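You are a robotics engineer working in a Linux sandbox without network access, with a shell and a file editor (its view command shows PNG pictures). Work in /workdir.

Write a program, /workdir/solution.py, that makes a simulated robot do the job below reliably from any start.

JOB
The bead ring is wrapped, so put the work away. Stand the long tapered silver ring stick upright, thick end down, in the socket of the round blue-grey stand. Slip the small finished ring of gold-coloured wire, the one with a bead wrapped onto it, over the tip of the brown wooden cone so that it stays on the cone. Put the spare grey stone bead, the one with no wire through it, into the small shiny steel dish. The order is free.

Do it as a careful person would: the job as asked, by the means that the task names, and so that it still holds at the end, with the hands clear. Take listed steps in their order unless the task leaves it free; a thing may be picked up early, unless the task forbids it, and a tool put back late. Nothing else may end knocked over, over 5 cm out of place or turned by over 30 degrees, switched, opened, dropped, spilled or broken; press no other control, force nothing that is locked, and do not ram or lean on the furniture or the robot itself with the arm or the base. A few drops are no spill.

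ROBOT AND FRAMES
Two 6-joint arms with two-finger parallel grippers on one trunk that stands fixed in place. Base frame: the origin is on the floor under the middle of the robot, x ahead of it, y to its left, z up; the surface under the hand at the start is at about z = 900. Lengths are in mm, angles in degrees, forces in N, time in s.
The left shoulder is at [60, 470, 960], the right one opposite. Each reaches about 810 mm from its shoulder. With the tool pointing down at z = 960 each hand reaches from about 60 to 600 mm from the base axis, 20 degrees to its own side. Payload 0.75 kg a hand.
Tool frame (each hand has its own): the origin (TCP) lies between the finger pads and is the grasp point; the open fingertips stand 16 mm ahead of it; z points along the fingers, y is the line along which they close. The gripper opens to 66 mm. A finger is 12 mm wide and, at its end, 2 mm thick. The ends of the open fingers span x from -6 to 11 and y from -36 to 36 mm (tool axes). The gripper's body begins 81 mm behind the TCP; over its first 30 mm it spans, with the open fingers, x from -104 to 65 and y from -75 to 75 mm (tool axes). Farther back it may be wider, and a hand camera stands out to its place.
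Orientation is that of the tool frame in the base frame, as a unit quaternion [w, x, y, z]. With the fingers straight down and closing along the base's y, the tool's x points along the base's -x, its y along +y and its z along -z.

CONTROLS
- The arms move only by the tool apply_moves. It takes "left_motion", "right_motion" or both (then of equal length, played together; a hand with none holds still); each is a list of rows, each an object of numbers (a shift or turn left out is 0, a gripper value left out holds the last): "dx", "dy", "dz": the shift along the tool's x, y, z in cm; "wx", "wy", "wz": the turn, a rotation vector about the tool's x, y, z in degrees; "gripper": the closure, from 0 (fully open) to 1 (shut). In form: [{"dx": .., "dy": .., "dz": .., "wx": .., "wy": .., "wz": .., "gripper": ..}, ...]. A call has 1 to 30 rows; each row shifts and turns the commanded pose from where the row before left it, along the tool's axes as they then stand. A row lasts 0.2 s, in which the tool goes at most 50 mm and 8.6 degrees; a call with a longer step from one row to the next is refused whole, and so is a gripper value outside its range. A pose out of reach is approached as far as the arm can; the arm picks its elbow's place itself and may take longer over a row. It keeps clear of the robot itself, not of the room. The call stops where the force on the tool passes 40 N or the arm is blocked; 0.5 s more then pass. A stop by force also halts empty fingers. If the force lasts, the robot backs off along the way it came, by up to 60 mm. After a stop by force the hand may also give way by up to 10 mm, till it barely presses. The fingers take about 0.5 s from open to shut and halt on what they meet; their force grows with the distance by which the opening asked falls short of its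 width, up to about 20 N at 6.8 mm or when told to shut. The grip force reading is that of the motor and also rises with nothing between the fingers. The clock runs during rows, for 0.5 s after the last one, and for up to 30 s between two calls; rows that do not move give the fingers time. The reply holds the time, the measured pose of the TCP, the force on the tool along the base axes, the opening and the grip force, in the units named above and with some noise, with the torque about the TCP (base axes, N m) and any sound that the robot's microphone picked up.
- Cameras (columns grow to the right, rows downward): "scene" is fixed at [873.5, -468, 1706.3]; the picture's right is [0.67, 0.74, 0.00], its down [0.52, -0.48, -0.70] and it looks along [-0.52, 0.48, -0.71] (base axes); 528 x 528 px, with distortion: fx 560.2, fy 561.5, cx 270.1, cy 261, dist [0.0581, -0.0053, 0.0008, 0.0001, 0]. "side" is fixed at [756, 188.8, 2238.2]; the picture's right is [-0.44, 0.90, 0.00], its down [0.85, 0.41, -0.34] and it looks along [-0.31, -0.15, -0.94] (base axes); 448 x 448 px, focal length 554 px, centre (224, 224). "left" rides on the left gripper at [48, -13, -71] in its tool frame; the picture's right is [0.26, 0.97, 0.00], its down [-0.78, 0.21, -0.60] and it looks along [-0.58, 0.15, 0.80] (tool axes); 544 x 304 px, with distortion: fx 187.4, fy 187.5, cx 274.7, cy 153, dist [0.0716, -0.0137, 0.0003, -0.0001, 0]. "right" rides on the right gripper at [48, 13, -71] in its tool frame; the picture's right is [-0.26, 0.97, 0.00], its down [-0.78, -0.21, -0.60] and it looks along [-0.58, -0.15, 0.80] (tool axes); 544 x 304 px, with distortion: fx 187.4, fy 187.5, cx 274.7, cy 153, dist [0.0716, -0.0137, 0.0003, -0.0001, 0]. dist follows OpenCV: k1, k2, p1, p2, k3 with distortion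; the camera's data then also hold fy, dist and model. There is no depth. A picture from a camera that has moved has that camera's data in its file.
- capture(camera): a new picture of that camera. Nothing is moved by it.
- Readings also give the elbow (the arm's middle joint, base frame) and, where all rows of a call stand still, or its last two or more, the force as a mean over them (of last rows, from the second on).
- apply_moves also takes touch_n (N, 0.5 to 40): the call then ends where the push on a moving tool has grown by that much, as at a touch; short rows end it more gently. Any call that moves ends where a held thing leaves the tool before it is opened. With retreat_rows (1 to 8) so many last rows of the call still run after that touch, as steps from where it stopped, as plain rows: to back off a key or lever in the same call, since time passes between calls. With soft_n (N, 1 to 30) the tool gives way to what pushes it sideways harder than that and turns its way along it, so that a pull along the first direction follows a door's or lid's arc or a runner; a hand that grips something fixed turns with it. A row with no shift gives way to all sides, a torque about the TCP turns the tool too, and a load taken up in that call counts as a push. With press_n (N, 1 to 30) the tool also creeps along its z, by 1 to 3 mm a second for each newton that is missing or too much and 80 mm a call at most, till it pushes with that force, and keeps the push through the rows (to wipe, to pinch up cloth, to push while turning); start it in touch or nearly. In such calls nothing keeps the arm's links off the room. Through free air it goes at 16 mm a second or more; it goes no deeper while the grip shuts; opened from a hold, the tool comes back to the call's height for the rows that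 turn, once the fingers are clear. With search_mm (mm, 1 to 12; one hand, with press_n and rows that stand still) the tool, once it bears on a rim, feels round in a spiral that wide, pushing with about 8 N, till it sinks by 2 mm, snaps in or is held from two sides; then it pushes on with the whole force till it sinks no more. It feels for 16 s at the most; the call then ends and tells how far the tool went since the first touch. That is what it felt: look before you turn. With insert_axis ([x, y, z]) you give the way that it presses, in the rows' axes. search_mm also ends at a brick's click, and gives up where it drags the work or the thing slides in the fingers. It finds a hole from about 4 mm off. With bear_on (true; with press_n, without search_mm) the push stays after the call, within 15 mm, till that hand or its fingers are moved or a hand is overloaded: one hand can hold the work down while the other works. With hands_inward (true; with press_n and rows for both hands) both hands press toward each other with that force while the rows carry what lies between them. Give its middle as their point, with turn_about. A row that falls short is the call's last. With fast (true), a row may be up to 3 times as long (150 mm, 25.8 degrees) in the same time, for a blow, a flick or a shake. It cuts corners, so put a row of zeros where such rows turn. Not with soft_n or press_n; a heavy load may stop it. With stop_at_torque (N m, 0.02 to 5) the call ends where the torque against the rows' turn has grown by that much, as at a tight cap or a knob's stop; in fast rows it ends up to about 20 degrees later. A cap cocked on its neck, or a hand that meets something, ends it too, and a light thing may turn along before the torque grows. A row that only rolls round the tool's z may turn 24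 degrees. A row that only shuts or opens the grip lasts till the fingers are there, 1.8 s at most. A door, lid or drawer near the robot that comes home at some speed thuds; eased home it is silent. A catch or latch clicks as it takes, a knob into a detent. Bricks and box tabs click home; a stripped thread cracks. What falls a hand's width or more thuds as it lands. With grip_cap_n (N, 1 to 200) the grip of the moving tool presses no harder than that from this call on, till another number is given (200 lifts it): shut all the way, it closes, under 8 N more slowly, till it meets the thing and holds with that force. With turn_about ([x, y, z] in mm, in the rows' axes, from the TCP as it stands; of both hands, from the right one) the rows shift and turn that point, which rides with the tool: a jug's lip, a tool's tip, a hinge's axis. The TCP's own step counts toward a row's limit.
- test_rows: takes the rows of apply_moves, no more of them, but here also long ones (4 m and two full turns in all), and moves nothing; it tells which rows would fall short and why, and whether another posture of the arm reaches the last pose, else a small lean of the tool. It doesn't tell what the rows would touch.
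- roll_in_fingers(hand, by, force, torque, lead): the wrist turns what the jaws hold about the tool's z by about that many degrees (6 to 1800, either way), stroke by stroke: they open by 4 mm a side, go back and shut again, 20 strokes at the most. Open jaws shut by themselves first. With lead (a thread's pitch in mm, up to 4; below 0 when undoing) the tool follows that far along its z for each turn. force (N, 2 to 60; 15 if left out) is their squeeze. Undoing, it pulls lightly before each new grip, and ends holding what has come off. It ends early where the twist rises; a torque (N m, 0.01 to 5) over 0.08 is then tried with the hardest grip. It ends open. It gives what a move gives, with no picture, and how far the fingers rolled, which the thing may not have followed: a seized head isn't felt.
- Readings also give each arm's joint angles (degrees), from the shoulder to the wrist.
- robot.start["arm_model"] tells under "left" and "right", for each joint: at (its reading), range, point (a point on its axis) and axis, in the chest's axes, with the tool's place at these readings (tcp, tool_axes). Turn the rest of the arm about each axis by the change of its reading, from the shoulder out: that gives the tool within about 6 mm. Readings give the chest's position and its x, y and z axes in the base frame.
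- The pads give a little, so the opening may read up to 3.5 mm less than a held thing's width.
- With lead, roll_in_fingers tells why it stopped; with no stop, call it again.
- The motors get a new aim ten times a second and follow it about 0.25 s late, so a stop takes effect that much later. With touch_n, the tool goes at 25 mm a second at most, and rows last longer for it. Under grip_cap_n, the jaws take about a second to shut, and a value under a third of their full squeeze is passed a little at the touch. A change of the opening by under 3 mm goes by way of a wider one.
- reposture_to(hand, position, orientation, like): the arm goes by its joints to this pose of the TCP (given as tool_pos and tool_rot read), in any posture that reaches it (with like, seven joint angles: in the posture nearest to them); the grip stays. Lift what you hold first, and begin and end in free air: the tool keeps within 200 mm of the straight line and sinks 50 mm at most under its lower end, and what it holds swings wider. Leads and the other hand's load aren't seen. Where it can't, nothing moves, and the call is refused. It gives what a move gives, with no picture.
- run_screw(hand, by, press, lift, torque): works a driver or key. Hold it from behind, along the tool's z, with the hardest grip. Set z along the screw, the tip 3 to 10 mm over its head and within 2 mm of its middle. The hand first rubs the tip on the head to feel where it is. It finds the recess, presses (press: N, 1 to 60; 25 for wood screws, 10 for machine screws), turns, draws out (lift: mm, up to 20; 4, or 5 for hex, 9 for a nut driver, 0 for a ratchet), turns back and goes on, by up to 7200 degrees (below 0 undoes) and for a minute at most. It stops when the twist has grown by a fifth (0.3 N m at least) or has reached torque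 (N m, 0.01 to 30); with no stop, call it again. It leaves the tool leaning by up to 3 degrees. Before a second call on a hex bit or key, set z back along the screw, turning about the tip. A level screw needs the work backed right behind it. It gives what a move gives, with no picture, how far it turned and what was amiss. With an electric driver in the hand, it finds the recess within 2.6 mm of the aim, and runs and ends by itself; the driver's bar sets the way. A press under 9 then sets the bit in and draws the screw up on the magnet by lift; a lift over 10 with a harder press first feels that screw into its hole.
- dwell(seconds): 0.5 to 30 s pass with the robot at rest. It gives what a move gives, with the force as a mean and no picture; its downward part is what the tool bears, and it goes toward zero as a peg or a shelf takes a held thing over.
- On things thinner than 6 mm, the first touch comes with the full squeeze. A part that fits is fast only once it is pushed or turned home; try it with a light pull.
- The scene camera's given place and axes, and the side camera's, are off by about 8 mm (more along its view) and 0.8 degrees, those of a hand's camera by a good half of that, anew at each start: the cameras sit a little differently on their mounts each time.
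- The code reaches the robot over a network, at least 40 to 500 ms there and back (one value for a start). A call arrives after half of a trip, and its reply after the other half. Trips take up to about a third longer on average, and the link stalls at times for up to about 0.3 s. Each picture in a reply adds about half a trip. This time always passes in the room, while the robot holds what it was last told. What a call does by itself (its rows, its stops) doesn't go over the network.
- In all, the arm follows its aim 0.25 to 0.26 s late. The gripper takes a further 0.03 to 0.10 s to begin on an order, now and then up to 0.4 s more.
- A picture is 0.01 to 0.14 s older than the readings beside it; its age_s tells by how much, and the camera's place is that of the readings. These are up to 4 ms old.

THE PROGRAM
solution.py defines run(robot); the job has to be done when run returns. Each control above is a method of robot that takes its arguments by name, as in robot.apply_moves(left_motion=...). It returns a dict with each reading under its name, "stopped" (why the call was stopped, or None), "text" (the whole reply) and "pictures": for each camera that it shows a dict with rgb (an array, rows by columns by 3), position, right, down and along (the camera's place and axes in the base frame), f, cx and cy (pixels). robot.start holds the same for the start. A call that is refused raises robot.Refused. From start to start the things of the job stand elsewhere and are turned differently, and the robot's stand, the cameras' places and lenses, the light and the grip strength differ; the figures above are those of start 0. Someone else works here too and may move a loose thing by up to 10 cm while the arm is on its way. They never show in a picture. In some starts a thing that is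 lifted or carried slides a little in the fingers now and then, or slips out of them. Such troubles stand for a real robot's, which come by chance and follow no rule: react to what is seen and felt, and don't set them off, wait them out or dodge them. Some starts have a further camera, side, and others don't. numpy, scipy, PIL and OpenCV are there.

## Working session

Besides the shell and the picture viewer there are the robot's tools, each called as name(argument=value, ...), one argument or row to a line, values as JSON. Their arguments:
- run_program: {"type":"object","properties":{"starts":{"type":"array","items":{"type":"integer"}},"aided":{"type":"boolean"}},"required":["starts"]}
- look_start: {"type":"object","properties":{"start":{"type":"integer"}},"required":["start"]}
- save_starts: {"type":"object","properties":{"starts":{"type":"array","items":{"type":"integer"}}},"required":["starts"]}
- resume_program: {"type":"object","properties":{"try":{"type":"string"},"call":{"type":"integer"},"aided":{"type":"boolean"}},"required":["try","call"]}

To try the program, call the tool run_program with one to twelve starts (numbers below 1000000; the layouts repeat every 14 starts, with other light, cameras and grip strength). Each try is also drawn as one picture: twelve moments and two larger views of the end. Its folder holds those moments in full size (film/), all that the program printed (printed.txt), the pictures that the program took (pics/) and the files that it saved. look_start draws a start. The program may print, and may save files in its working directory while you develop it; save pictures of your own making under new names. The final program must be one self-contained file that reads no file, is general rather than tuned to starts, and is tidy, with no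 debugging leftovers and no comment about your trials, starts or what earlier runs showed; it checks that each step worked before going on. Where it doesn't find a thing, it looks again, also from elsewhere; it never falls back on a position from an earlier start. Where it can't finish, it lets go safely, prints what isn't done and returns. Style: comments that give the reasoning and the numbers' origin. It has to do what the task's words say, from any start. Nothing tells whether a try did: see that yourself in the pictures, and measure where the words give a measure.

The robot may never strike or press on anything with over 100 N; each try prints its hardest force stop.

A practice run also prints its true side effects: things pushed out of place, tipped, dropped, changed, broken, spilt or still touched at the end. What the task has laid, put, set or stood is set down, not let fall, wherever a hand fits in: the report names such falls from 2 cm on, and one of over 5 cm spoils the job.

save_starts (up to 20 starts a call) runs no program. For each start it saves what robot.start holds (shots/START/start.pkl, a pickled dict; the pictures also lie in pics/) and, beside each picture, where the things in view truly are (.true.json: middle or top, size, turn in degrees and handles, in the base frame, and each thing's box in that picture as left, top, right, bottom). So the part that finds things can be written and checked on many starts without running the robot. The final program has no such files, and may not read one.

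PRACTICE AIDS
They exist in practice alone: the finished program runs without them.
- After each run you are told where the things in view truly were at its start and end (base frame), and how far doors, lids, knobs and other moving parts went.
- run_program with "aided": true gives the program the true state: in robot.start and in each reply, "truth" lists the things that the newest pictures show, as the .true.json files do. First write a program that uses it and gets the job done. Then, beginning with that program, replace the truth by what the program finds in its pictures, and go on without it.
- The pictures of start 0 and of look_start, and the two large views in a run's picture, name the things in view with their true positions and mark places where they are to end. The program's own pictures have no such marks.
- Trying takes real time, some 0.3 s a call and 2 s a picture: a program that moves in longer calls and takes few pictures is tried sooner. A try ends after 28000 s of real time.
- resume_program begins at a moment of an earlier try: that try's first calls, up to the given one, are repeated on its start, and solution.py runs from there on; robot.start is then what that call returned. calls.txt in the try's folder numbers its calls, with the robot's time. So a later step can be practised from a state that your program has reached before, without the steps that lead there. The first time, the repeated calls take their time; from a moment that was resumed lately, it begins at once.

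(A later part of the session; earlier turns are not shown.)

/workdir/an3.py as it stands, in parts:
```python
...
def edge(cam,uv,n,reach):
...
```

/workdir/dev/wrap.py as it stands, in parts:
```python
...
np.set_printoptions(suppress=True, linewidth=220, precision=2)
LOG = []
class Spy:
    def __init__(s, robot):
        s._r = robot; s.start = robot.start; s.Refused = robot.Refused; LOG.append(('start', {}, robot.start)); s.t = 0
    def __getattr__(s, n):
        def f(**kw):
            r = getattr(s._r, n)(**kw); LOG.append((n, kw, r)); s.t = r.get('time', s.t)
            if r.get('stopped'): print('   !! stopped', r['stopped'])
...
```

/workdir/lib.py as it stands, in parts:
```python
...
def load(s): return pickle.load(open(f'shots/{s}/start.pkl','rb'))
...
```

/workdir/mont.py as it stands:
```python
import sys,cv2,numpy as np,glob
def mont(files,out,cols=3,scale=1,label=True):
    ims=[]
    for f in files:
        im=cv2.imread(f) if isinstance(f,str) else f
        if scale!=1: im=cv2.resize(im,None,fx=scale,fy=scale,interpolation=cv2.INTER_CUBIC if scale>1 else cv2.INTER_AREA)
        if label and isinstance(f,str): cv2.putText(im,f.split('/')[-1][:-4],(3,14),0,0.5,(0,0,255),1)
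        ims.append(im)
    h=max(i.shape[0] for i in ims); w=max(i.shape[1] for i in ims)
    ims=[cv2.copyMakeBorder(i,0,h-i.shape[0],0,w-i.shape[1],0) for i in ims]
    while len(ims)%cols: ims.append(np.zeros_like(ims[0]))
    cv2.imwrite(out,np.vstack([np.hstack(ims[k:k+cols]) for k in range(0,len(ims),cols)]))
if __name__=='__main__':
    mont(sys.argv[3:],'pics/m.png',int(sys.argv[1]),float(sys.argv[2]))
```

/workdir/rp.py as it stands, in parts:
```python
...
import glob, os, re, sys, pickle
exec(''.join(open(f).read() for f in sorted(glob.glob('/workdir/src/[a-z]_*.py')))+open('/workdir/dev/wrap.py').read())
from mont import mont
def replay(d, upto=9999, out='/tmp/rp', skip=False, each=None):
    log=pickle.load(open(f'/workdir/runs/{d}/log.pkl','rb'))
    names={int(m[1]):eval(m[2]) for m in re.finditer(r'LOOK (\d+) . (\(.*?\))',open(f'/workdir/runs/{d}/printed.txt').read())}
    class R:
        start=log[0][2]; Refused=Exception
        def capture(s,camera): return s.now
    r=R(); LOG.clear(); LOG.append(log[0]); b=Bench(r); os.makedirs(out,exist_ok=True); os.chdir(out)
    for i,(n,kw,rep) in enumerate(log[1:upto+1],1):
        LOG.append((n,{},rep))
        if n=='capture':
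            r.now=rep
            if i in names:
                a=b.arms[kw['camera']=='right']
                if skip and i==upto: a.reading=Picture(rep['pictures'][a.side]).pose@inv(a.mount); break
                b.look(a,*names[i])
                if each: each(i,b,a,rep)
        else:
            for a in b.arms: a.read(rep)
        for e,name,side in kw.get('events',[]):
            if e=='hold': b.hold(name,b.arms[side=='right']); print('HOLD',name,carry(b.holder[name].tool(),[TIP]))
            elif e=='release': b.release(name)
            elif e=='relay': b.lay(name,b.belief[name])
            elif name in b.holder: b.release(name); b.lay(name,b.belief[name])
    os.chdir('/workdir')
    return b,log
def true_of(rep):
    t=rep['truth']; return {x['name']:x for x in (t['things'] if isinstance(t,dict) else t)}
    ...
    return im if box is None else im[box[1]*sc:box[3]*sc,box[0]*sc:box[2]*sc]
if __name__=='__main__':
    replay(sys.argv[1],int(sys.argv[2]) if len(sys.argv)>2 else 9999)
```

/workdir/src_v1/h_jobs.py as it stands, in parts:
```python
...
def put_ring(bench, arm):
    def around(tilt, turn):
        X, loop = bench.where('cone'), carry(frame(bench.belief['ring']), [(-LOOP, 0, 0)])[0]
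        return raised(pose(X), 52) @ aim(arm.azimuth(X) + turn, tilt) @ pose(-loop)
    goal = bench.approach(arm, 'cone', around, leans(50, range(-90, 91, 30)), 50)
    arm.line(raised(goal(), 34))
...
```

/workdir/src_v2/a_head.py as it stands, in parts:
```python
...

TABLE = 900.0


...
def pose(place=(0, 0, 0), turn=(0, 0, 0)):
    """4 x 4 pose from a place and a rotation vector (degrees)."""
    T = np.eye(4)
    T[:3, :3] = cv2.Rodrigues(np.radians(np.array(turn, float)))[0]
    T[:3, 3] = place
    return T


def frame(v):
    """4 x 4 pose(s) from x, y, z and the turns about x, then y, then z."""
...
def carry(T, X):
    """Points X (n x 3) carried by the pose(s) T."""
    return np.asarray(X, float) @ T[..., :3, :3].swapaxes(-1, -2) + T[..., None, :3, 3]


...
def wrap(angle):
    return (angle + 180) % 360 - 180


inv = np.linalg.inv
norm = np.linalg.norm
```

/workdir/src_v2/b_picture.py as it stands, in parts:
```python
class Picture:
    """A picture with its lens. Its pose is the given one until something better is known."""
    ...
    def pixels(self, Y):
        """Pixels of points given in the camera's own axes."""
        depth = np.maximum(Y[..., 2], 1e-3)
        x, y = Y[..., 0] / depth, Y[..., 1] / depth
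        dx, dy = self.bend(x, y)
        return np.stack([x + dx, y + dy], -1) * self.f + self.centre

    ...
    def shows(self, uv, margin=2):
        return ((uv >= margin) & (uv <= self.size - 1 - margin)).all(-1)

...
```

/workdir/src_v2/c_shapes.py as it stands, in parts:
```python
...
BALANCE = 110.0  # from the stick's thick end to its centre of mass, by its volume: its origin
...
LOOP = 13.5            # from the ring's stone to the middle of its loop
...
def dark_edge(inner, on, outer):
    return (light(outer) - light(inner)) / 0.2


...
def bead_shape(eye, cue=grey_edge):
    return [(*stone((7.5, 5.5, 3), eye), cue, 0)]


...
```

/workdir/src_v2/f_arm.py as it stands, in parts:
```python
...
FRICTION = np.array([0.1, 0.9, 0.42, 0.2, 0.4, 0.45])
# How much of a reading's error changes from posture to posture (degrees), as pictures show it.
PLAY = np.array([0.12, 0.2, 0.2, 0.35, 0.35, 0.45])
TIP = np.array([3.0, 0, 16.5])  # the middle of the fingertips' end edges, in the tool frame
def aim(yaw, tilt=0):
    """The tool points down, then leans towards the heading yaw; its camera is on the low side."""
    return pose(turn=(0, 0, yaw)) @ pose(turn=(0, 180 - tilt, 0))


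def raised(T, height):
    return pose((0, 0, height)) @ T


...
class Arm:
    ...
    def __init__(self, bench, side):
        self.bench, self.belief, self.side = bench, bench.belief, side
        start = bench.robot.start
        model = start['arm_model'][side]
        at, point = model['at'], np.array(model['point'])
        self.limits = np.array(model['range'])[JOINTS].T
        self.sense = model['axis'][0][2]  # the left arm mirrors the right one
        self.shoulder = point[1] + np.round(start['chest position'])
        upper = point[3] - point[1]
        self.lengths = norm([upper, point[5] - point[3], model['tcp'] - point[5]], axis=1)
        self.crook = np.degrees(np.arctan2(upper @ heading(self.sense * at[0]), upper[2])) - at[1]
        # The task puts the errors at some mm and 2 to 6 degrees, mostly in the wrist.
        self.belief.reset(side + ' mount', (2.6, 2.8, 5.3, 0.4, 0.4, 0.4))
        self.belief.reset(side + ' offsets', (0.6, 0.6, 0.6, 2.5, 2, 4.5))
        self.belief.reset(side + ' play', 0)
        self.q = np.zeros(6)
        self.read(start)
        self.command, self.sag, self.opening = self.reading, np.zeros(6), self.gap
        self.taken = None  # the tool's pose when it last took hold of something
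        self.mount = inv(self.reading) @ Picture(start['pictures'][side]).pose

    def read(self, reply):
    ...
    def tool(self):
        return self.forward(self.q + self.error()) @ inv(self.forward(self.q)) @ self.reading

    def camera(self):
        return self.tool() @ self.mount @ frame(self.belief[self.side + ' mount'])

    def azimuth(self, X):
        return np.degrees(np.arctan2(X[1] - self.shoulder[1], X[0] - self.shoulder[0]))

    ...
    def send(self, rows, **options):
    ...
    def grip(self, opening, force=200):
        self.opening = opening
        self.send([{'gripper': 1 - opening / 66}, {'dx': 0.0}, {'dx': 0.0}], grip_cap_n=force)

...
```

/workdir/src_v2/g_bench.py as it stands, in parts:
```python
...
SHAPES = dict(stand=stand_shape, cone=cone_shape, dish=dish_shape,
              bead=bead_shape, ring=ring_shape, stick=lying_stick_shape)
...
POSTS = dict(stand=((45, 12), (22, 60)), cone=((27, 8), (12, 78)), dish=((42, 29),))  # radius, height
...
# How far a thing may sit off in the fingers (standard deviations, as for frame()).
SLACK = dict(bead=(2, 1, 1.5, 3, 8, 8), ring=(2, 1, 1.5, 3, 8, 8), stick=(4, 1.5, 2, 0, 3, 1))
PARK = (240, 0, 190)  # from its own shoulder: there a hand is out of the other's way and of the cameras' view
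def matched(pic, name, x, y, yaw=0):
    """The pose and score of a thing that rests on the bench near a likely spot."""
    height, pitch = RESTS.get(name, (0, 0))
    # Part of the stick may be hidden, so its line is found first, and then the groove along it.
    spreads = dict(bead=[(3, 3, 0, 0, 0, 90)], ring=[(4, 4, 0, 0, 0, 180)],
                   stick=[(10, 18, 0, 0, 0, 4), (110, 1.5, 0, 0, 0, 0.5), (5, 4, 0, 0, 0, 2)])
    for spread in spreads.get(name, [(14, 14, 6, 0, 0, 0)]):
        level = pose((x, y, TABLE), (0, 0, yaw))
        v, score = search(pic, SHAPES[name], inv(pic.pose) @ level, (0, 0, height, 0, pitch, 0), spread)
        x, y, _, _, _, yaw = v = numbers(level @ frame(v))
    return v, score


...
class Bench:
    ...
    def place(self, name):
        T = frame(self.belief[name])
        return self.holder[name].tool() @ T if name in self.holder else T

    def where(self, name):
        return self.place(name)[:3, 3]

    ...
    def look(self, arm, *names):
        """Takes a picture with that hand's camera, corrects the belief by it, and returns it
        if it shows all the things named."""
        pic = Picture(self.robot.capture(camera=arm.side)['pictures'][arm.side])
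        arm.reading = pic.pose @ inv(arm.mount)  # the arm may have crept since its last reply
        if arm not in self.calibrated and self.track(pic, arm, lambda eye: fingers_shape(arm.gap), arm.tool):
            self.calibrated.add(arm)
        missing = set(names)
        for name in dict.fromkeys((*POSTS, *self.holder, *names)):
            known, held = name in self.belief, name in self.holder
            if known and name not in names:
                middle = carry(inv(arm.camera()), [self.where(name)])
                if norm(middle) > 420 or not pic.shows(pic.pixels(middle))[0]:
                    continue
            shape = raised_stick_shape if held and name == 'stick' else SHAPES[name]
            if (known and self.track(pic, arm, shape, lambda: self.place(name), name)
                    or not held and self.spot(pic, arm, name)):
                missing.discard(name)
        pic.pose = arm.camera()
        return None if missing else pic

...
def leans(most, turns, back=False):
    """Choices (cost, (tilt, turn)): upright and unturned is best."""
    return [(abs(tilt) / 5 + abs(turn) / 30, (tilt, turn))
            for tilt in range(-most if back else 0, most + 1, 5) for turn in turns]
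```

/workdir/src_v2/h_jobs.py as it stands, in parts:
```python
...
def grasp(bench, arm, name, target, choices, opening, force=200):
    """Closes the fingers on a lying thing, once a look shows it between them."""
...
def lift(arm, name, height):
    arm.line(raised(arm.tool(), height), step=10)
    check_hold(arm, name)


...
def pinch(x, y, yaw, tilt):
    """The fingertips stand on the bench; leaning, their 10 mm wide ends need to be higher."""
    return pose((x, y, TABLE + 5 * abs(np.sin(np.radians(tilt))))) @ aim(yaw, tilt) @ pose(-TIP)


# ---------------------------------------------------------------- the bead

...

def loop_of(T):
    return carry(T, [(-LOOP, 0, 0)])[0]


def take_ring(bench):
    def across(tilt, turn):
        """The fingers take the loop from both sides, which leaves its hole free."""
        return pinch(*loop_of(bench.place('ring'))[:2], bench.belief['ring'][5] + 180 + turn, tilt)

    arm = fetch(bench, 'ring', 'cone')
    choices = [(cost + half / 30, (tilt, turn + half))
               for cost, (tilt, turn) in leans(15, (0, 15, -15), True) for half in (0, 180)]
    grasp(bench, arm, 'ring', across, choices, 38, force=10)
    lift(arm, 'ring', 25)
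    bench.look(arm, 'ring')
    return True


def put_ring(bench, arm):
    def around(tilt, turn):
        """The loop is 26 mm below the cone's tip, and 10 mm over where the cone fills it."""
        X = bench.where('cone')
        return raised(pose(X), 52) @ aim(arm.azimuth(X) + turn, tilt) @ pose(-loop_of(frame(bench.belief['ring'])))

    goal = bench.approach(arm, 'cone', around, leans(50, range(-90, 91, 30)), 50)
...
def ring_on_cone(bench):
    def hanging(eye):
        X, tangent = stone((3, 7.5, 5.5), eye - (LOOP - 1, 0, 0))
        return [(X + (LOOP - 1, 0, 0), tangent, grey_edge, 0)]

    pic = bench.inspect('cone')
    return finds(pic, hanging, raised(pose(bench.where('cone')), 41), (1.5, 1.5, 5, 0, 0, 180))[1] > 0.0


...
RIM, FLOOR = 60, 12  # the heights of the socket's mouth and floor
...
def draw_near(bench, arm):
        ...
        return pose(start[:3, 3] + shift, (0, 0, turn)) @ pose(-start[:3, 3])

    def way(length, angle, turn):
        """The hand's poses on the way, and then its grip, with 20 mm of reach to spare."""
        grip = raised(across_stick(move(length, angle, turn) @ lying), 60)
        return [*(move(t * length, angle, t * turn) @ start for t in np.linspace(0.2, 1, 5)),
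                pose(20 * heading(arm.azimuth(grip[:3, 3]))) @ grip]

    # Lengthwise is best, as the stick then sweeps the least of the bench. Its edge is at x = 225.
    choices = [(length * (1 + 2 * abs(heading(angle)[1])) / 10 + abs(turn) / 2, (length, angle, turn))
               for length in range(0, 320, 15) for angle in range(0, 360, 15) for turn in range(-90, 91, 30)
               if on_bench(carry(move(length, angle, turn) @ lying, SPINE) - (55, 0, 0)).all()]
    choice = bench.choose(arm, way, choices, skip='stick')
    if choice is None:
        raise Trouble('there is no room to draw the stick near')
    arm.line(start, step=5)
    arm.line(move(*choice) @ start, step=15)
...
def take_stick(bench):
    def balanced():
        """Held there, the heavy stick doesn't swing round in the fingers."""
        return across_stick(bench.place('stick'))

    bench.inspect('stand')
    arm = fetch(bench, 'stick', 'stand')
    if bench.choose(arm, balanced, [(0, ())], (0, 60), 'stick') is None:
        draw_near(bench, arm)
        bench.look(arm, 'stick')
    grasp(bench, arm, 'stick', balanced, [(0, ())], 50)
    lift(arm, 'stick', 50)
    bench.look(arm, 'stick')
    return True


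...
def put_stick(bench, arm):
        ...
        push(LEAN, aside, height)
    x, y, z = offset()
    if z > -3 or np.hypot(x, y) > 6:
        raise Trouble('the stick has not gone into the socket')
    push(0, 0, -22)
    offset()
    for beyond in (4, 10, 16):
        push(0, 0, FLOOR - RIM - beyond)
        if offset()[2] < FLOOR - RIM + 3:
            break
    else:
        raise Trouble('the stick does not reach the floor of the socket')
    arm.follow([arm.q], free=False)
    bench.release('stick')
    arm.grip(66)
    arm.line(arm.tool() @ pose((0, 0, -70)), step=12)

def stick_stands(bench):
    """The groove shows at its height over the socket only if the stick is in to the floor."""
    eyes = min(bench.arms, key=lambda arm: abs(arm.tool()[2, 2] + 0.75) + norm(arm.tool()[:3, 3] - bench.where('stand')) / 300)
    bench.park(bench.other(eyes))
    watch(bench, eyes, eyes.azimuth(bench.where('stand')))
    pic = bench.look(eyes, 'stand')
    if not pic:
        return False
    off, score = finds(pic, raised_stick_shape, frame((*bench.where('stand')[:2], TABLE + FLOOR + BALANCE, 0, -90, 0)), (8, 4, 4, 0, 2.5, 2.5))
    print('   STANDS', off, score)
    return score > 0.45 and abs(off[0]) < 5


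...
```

View /workdir/pics/m.png

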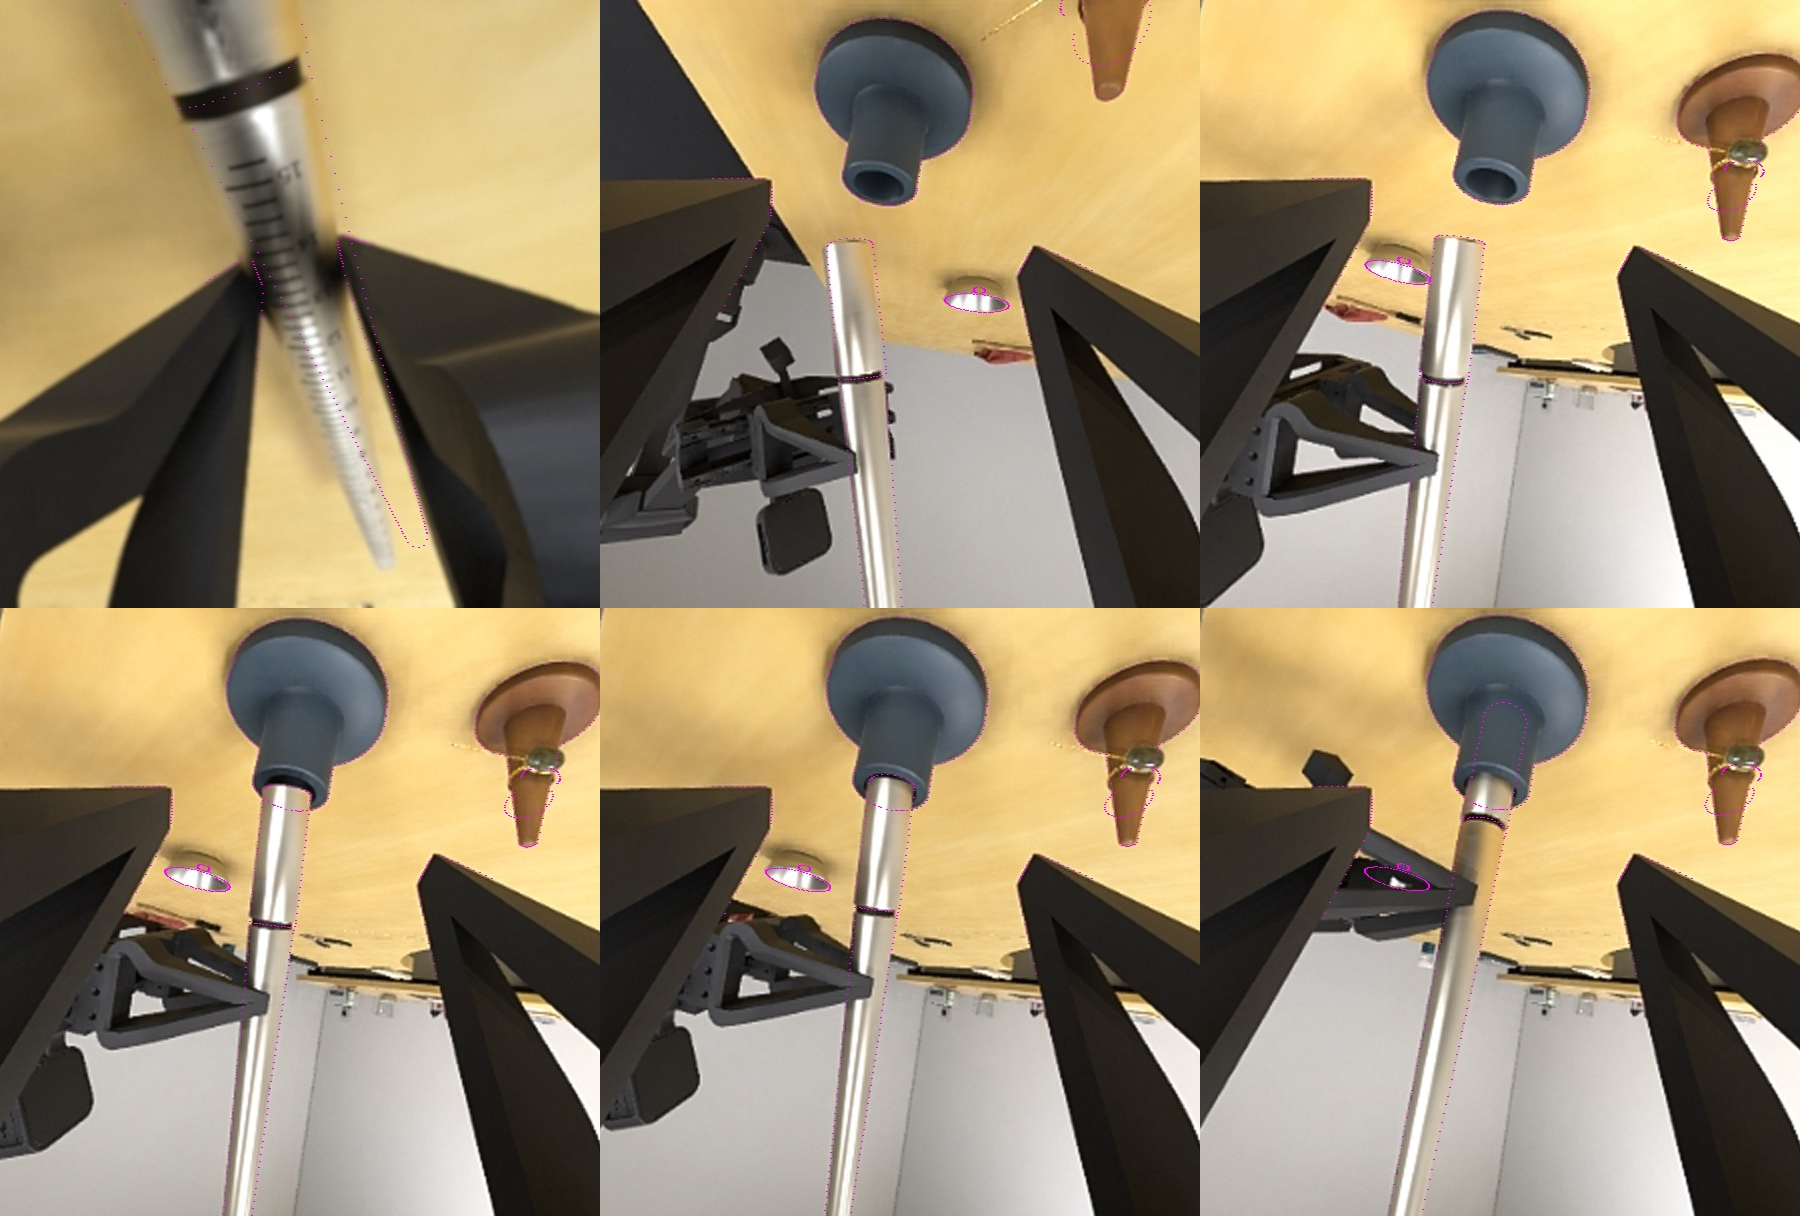

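```bash
cd /workdir; cat > ed.py <<'E'
def sub(f,*pairs):
    p='/workdir/'+f; s=open(p).read()
    for a,b in zip(pairs[::2],pairs[1::2]):
        assert s.count(a)==1,(f,a,s.count(a))
        s=s.replace(a,b)
    open(p,'w').write(s)
E
python3 - <<'E'
from ed import sub
sub('src/f_arm.py',"np.zeros(6), self.gap\n","np.zeros(6), 66\n",
"""        self.opening = opening
        self.send([{'gripper': 1 - opening / 66},""","""        self.opening = min(opening, 66)
        self.send([{'gripper': 1 - self.opening / 66},""")
sub('src/g_bench.py',"[(14, 14, 6, 0, 0, 0)]","[(14, 14, 15, 3, 3, 0)]",
"stick=(4, 1.5, 2, 0, 3, 1)","stick=(4, 1, 2, 0, 3, 0.7)",
"""        for name in dict.fromkeys((*POSTS, *self.holder, *names)):
""","""        for name in dict.fromkeys((*POSTS, *{'ring'} & set(self.holder), *names)):
""")
sub('src/h_jobs.py',
'''    """The fingertips stand on the bench; leaning, their 10 mm wide ends need to be higher."""
    return pose((x, y, TABLE + 5 * abs(np.sin(np.radians(tilt))))) @ aim(yaw, tilt) @ pose(-TIP)
''','''    """The fingertips stand on the bench; leaning, their 10 mm wide ends need to be higher.
    Near the bench's edge the outer side is tipped up, so that no finger hooks on to the edge."""
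    return (pose((x, y, TABLE + 5 * abs(np.sin(np.radians(tilt)))), (0, 2.5 * (x < EDGE + 35), 0))
            @ aim(yaw, tilt) @ pose(-TIP))
''',
'''        """The fingers take the loop from both sides, which leaves its hole free."""
        return pinch(*loop_of(bench.place('ring'))[:2], bench.belief['ring'][5] + 180 + turn, tilt)
''','''        """The fingers take the loop from both sides, which leaves its hole free. They shut
        alongside the wire's tail, which sticks out sideways from the stone, and 1 mm shy of it."""
        x, y, _ = carry(bench.place('ring'), [(-LOOP - 1, 0, 0)])[0]
        return pinch(x, y, bench.belief['ring'][5] + 180 + turn, tilt)
''',
'''    choices = [(cost + half / 30, (tilt, turn + half))
               for cost, (tilt, turn) in leans(15, (0, 15, -15), True) for half in (0, 180)]
    grasp(bench, arm, 'ring', across, choices, 38, force=10)
''','''    grasp(bench, arm, 'ring', across, leans(15, (0, 180), True), 36, force=10)
''',
'''def loop_of(T):
    return carry(T, [(-LOOP, 0, 0)])[0]


''','',
'''        X = bench.where('cone')
        return raised(pose(X), 52) @ aim(arm.azimuth(X) + turn, tilt) @ pose(-loop_of(frame(bench.belief['ring'])))
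''','''        X, loop = bench.where('cone'), carry(frame(bench.belief['ring']), [(-LOOP, 0, 0)])[0]
        return raised(pose(X), 52) @ aim(arm.azimuth(X) + turn, tilt) @ pose(-loop)
''',
"raised(pose(bench.where('cone')), 41), (1.5, 1.5, 5, 0, 0, 180))[1] > 0.0","raised(pose(bench.where('cone')), 38), (1.5, 1.5, 6, 0, 0, 180))[1] > 0.35",
"""    lift(arm, 'stick', 50)
    bench.look(arm, 'stick')
""","""    lift(arm, 'stick', 50)
""",
"< FLOOR - RIM + 3:","< FLOOR - RIM + 5:",
"(8, 4, 4, 0, 2.5, 2.5))","(10, 1.5, 1.5, 0, 1, 1))",
"score > 0.45 and abs(off[0]) < 5","score > 0.5 and abs(off[0]) < 6",
"as the stick then sweeps the least of the bench. Its edge is at x = 225.","as the stick then sweeps the least of the bench.")
sub('src/a_head.py',"TABLE = 900.0\n","TABLE = 900.0  # the height of the bench\nEDGE = 230.0   # x of its near edge\n")
sub('dev/wrap.py',"LOG = []\n","""LOG = []
import builtins as _b, sys as _sys
_dev = open('dev.txt', 'w') if not _sys.argv[0].startswith(('rp', 't')) else None
def print(*a, **k):
    if _dev: _b.print(*a, file=_dev, flush=True)
    if not _dev or str(a[0]).startswith(('Trouble', 'Not done', 'Traceback', '   !!', '   ~~')): _b.print(*a, **k)
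""")
sub('rp.py',"open(f'/workdir/runs/{d}/printed.txt').read()","open(glob.glob(f'/workdir/runs/{d}/dev.txt').pop() if os.path.exists(f'/workdir/runs/{d}/dev.txt') else f'/workdir/runs/{d}/printed.txt').read()")
E
cat > t16.py <<'E'
exec(open('rp.py').read().split("if __name__")[0])
# collects (picture, camera pose, belief places) for every look of the given runs
import io, contextlib
for d in sys.argv[1:]:
    out=[]
    def cb(i,b,a,rep): out.append(dict(i=i,data=rep['pictures'][a.side],cam=a.camera(),side=a.side,tool=a.tool(),gap=a.gap,places={n:b.place(n) for n in SHAPES if n in b.belief},holder={n:h.side for n,h in b.holder.items()},names=LOG[-1][1].get('names'),truth=true_of(rep) if 'truth' in rep else None))
    with contextlib.redirect_stdout(open(f'/tmp/{d}.txt','w')): replay(d,out='/tmp/rp_'+d,each=cb)
    pickle.dump(out,open(f'/tmp/{d}.pkl','wb'))
E
sed -i "s/^                b.look(a,\*names\[i\])/                b.look(a,*[n for n in names[i] if not (n=='stick' and b.holder.get(n) is a)])/" rp.py
(timeout 570 python3 t16.py 010_start0 010_start1 011_start3 011_start4 011_start6 & timeout 570 python3 t16.py 011_start7 011_start8 011_start9 011_start10 011_start13; wait) 2>&1 | tail; for d in 010_start1 011_start3 011_start6 011_start13; do echo == $d; grep LOOK /tmp/$d.txt | head -3 | cut -c1-200; grep "'stand', 'stick'" /tmp/$d.txt | cut -c1-200; done
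```

```text
== 010_start1
  LOOK 3 l ('cone',) ok 1.3s fing:0.90 [m2 d3.8 n55 r0.31] stand:0.51 stand:0.25 stand:0.20 cone:0.82 [m1 d1.9 n72 r0.26] dish:0.44 dish:0.25 dish:0.10
  LOOK 5 l ('stand',) ok 1.4s stand:0.90 stand:0.18 stand:0.25 [m0 d0.4 n94 r0.18] cone:0.88 [m1 d4.1 n76 r0.19] dish:0.78 dish:0.17 dish:0.27 dish:0.24 stand:0.90
  LOOK 8 r ('stand',) ok 1.2s fing:0.97 [m3 d5.3 n60 r0.46] stand:0.63 [m2 d8.0 n80 r0.31] cone:0.84 [m0 d4.2 n85 r0.30] dish:0.86 dish:0.16 dish:0.20 stand:0.71
  LOOK 92 l ('stand', 'stick') ok 1.0s stand:0.91 [m0 d0.8 n110 r0.19] raised_stick:0.79 [m6 d6.5 n93 r0.70]
  LOOK 94 l ('stand', 'stick') ok 1.5s stand:0.93 [m0 d0.5 n109 r0.18] cone:0.87 [m0 d0.4 n80 r0.36] raised_stick:0.83 [m1 d1.9 n126 r0.54]
  LOOK 99 l ('stand', 'stick') ok 1.6s stand:0.90 [m0 d0.3 n105 r0.25] cone:0.87 [m0 d0.1 n81 r0.31] raised_stick:0.86 [m0 d0.6 n137 r0.55]
  LOOK 102 l ('stand', 'stick') ok 1.6s stand:0.79 [m0 d0.1 n96 r0.18] cone:0.88 [m0 d0.1 n81 r0.25] raised_stick:0.87 [m1 d0.4 n146 r0.50]
  LOOK 106 l ('stand', 'stick') ok 1.3s stand:0.79 [m0 d0.2 n97 r0.20] cone:0.88 [m0 d0.1 n81 r0.30] raised_stick:0.86 [m13 d1.9 n151 r0.65]
  LOOK 108 l ('stand', 'stick') ok 1.5s stand:0.81 [m0 d0.1 n96 r0.18] cone:0.88 [m0 d0.1 n81 r0.29] raised_stick:0.76 [m18 d1.7 n115 r0.67]
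  LOOK 110 l ('stand', 'stick') ok 1.5s stand:0.79 [m0 d0.3 n96 r0.20] cone:0.87 [m0 d0.2 n81 r0.27] raised_stick:0.67 [m5 d1.4 n120 r0.68]
== 011_start3
  LOOK 3 l ('cone',) ok 1.8s fing:0.97 [m0 d1.6 n60 r0.30] stand:0.23 stand:0.21 stand:0.24 stand:0.27 cone:0.65 [m2 d1.7 n64 r0.23] dish:0.25 dish:0.28 dish:0.21
  LOOK 5 l ('stand',) ok 1.3s stand:0.86 stand:0.24 stand:0.17 [m0 d1.5 n93 r0.27] dish:0.78 dish:0.16 dish:0.28 stand:0.86
  LOOK 8 r ('stand',) ok 1.3s fing:0.88 [m4 d10.4 n51 r0.31] stand:0.76 [m5 d15.8 n75 r0.46] cone:0.75 [m16 d2.7 n72 r0.36] dish:0.82 dish:0.21 dish:0.25 dish:0.26 stand:0.79
  LOOK 114 l ('stand', 'stick') ok 1.1s stand:0.86 [m0 d0.5 n111 r0.24] raised_stick:0.81 [m6 d6.1 n97 r0.66]
  LOOK 116 l ('stand', 'stick') ok 0.8s stand:0.89 [m0 d1.3 n108 r0.24] raised_stick:0.81 [m5 d2.2 n119 r0.48]
  LOOK 119 l ('stand', 'stick') ok 1.3s stand:0.83 [m0 d0.1 n104 r0.22] raised_stick:0.84 [m1 d0.6 n133 r0.48]
  LOOK 124 l ('stand', 'stick') ok 0.8s stand:0.81 [m0 d0.5 n96 r0.21] raised_stick:0.85 [m0 d0.5 n141 r0.43]
  LOOK 128 l ('stand', 'stick') ok 1.2s stand:0.81 [m0 d0.2 n97 r0.22] raised_stick:0.83 [m0 d1.0 n144 r0.50]
  LOOK 130 l ('stand', 'stick') ok 0.8s stand:0.79 [m0 d0.1 n96 r0.22] raised_stick:0.72 [m1 d1.0 n117 r0.43]
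  LOOK 132 l ('stand', 'stick') ok 1.2s stand:0.80 [m0 d0.1 n95 r0.21] raised_stick:0.71 [m10 d1.9 n119 r0.56]
== 011_start6
  LOOK 3 r ('cone',) ok 1.2s fing:0.99 [m4 d5.8 n60 r0.27] stand:0.26 cone:0.85 [m3 d6.3 n72 r0.21] dish:0.26 dish:0.15
  LOOK 8 r ('cone',) MISS 1.4s stand:0.26 stand:0.24 stand:0.23 stand:0.22 cone:0.00 dish:0.27 dish:0.24 dish:0.18 dish:0.05
  LOOK 10 r ('cone',) MISS 1.0s stand:0.24 stand:0.28 stand:0.22 cone:0.00 dish:0.59 dish:0.28 dish:0.18 stand:0.22 [m1 d3.4 n51 r0.33]
  LOOK 104 l ('stand', 'stick') ok 1.3s stand:0.86 [m1 d2.4 n108 r0.20] cone:0.85 [m0 d0.3 n86 r0.32] raised_stick:0.77 [m5 d3.4 n95 r0.70]
  LOOK 106 l ('stand', 'stick') ok 1.2s stand:0.89 [m1 d2.7 n111 r0.19] cone:0.88 [m1 d1.0 n88 r0.28] raised_stick:0.77 [m1 d1.1 n87 r0.45]
  LOOK 111 l ('stand', 'stick') ok 1.2s stand:0.85 [m0 d0.2 n105 r0.20] cone:0.87 [m0 d0.4 n89 r0.35] raised_stick:0.81 [m0 d0.2 n113 r0.42]
  LOOK 115 l ('stand', 'stick') ok 1.3s stand:0.75 [m0 d0.1 n99 r0.25] cone:0.88 [m0 d0.2 n89 r0.32] raised_stick:0.83 [m0 d0.3 n117 r0.35]
  LOOK 119 l ('stand', 'stick') ok 1.1s stand:0.82 [m0 d0.1 n99 r0.22] cone:0.87 [m0 d0.1 n88 r0.30] raised_stick:0.84 [m5 d1.5 n126 r0.53]
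  LOOK 121 l ('stand', 'stick') ok 1.0s stand:0.80 [m0 d0.1 n99 r0.24] cone:0.88 [m0 d0.1 n89 r0.34] raised_stick:0.73 [m1 d0.5 n113 r0.44]
  LOOK 123 l ('stand', 'stick') ok 1.4s stand:0.76 [m0 d0.1 n99 r0.24] cone:0.88 [m0 d0.1 n89 r0.35] raised_stick:0.69 [m1 d0.7 n105 r0.42]
== 011_start13
  LOOK 3 l ('cone',) ok 1.6s fing:0.93 [m4 d6.0 n58 r0.27] stand:0.44 stand:0.08 stand:0.15 stand:0.27 cone:0.60 [m3 d1.9 n63 r0.24] dish:0.49 dish:0.11 dish:0.28 dish:0.24
  LOOK 8 r ('cone',) MISS 1.4s fing:0.96 [m5 d9.5 n60 r0.38] stand:0.18 stand:0.24 stand:0.16 stand:0.20 cone:0.00 dish:0.25 dish:0.01 dish:0.14 dish:0.23 dish:0.11
  LOOK 10 r ('cone',) MISS 1.0s stand:0.22 stand:0.21 stand:0.18 cone:0.00 dish:0.25 dish:0.13 dish:-0.07
  LOOK 111 l ('stand', 'stick') ok 0.7s stand:0.85 [m0 d0.4 n106 r0.30] raised_stick:0.81 [m3 d4.0 n100 r0.64]
  LOOK 113 l ('stand', 'stick') ok 1.4s stand:0.88 [m0 d0.4 n108 r0.27] cone:0.75 [m1 d1.1 n83 r0.33] raised_stick:0.79 [m1 d2.0 n116 r0.51]
  LOOK 118 l ('stand', 'stick') ok 1.2s stand:0.84 [m0 d0.4 n103 r0.31] cone:0.76 [m0 d0.3 n82 r0.28] raised_stick:0.81 [m0 d0.8 n130 r0.52]
  LOOK 122 l ('stand', 'stick') ok 1.3s stand:0.74 [m0 d0.0 n96 r0.27] cone:0.77 [m0 d0.2 n81 r0.30] raised_stick:0.82 [m0 d0.7 n136 r0.49]
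  LOOK 126 l ('stand', 'stick') ok 1.3s stand:0.78 [m0 d0.1 n97 r0.33] cone:0.77 [m0 d0.1 n82 r0.34] raised_stick:0.82 [m8 d1.6 n145 r0.67]
  LOOK 128 l ('stand', 'stick') ok 1.2s stand:0.77 [m0 d0.2 n96 r0.32] cone:0.76 [m0 d0.2 n81 r0.34] raised_stick:0.72 [m15 d2.0 n102 r0.57]
  LOOK 130 l ('stand', 'stick') ok 1.4s stand:0.76 [m0 d0.1 n96 r0.33] cone:0.76 [m0 d0.1 n78 r0.31] raised_stick:0.74 [NO d0.0 n61 r0.87] [m7 d2.8 n107 r0.69]
```

```bash
cd /workdir; cat > t17.py <<'E'
exec(open('rp.py').read().split("if __name__")[0])
finds=_finds
for f in sorted(glob.glob('/tmp/01[01]_start*.pkl')):
    L=pickle.load(open(f,'rb')); neg=[];pos=[];st=[];cn=[];rn=[]
    for d in L:
        pic=Picture(d['data']); pic.pose=d['cam']; P=d['places']
        if d['tool'][2,3]<1015 or d['holder']: continue
        def central(n):
            if n not in P: return False
            Y=carry(inv(pic.pose),[P[n][:3,3]]); return norm(Y)<260 and pic.shows(pic.pixels(Y),40)[0]
        if central('dish'):
            sc=finds(pic,lambda e:bead_shape(e,any_edge),raised(pose(P['dish'][:3,3]),7),(22,22,0,0,0,90))[1]
            (pos if 'bead' in P and norm((P['bead']-P['dish'])[:2,3])<20 else neg).append(round(sc,2))
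        if central('stand') and not ('stick' in P and P['stick'][2,3]>950):
            st.append(round(finds(pic,raised_stick_shape,frame((*P['stand'][:2,3],TABLE+FLOOR+BALANCE,0,-90,0)),(10,1.5,1.5,0,1,1))[1],2))
        if central('cone'):
            a=finds(pic,cone_shape,P['cone'],(1,1,1,0,0,0))[1]
            old=dark_edge.__code__; dark_edge.__code__=(lambda i,o,u:(u[...,1]-i[...,1])/0.2).__code__
            b=finds(pic,cone_shape,P['cone'],(1,1,1,0,0,0))[1]; dark_edge.__code__=old
            cn.append(f'{a:.2f}>{b:.2f}')
    print(f[5:-4],'bead pos',*pos,'neg',*neg,'| stand neg',*st,'| cone',*cn[:5])
E
timeout 570 python3 t17.py | head -30
```

```text
010_start0 bead pos 0.96 neg 0.63 | stand neg 0.28 0.19 0.27 | cone 0.82>0.86 0.88>0.91 0.92>0.94 0.83>0.87 0.81>0.83
010_start1 bead pos 0.95 neg 0.53 | stand neg 0.15 0.32 0.1 0.36 | cone 0.84>0.87 0.89>0.92 0.80>0.83 0.85>0.87
011_start10 bead pos 0.9 neg 0.69 | stand neg 0.25 0.24 0.25 | cone 0.81>0.85 0.48>0.50 0.80>0.85 0.44>0.45
011_start13 bead pos 0.98 neg 0.62 0.59 | stand neg 0.25 0.23 0.23 0.16 0.26 | cone 0.68>0.73 0.77>0.82 0.69>0.75 0.69>0.73
011_start3 bead pos 0.95 neg 0.62 | stand neg 0.14 0.26 0.28 | cone 0.72>0.77 0.61>0.65 0.77>0.82 0.70>0.74
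011_start4 bead pos 0.97 neg 0.59 | stand neg 0.23 0.24 0.31 | cone 0.66>0.71 0.82>0.86 0.82>0.86 0.71>0.77
011_start6 bead pos 0.94 neg 0.74 0.77 0.56 | stand neg 0.22 0.24 0.28 | cone 0.87>0.89 0.81>0.84
011_start7 bead pos 0.94 neg 0.63 | stand neg 0.21 0.25 0.25 | cone 0.69>0.74 0.61>0.63 0.82>0.86
011_start8 bead pos 0.96 neg 0.51 | stand neg 0.17 0.35 0.3 | cone 0.81>0.85 0.79>0.82
011_start9 bead pos 0.98 neg 0.56 | stand neg 0.1 0.21 0.26 0.29 | cone 0.88>0.91 0.92>0.94 0.88>0.91
```

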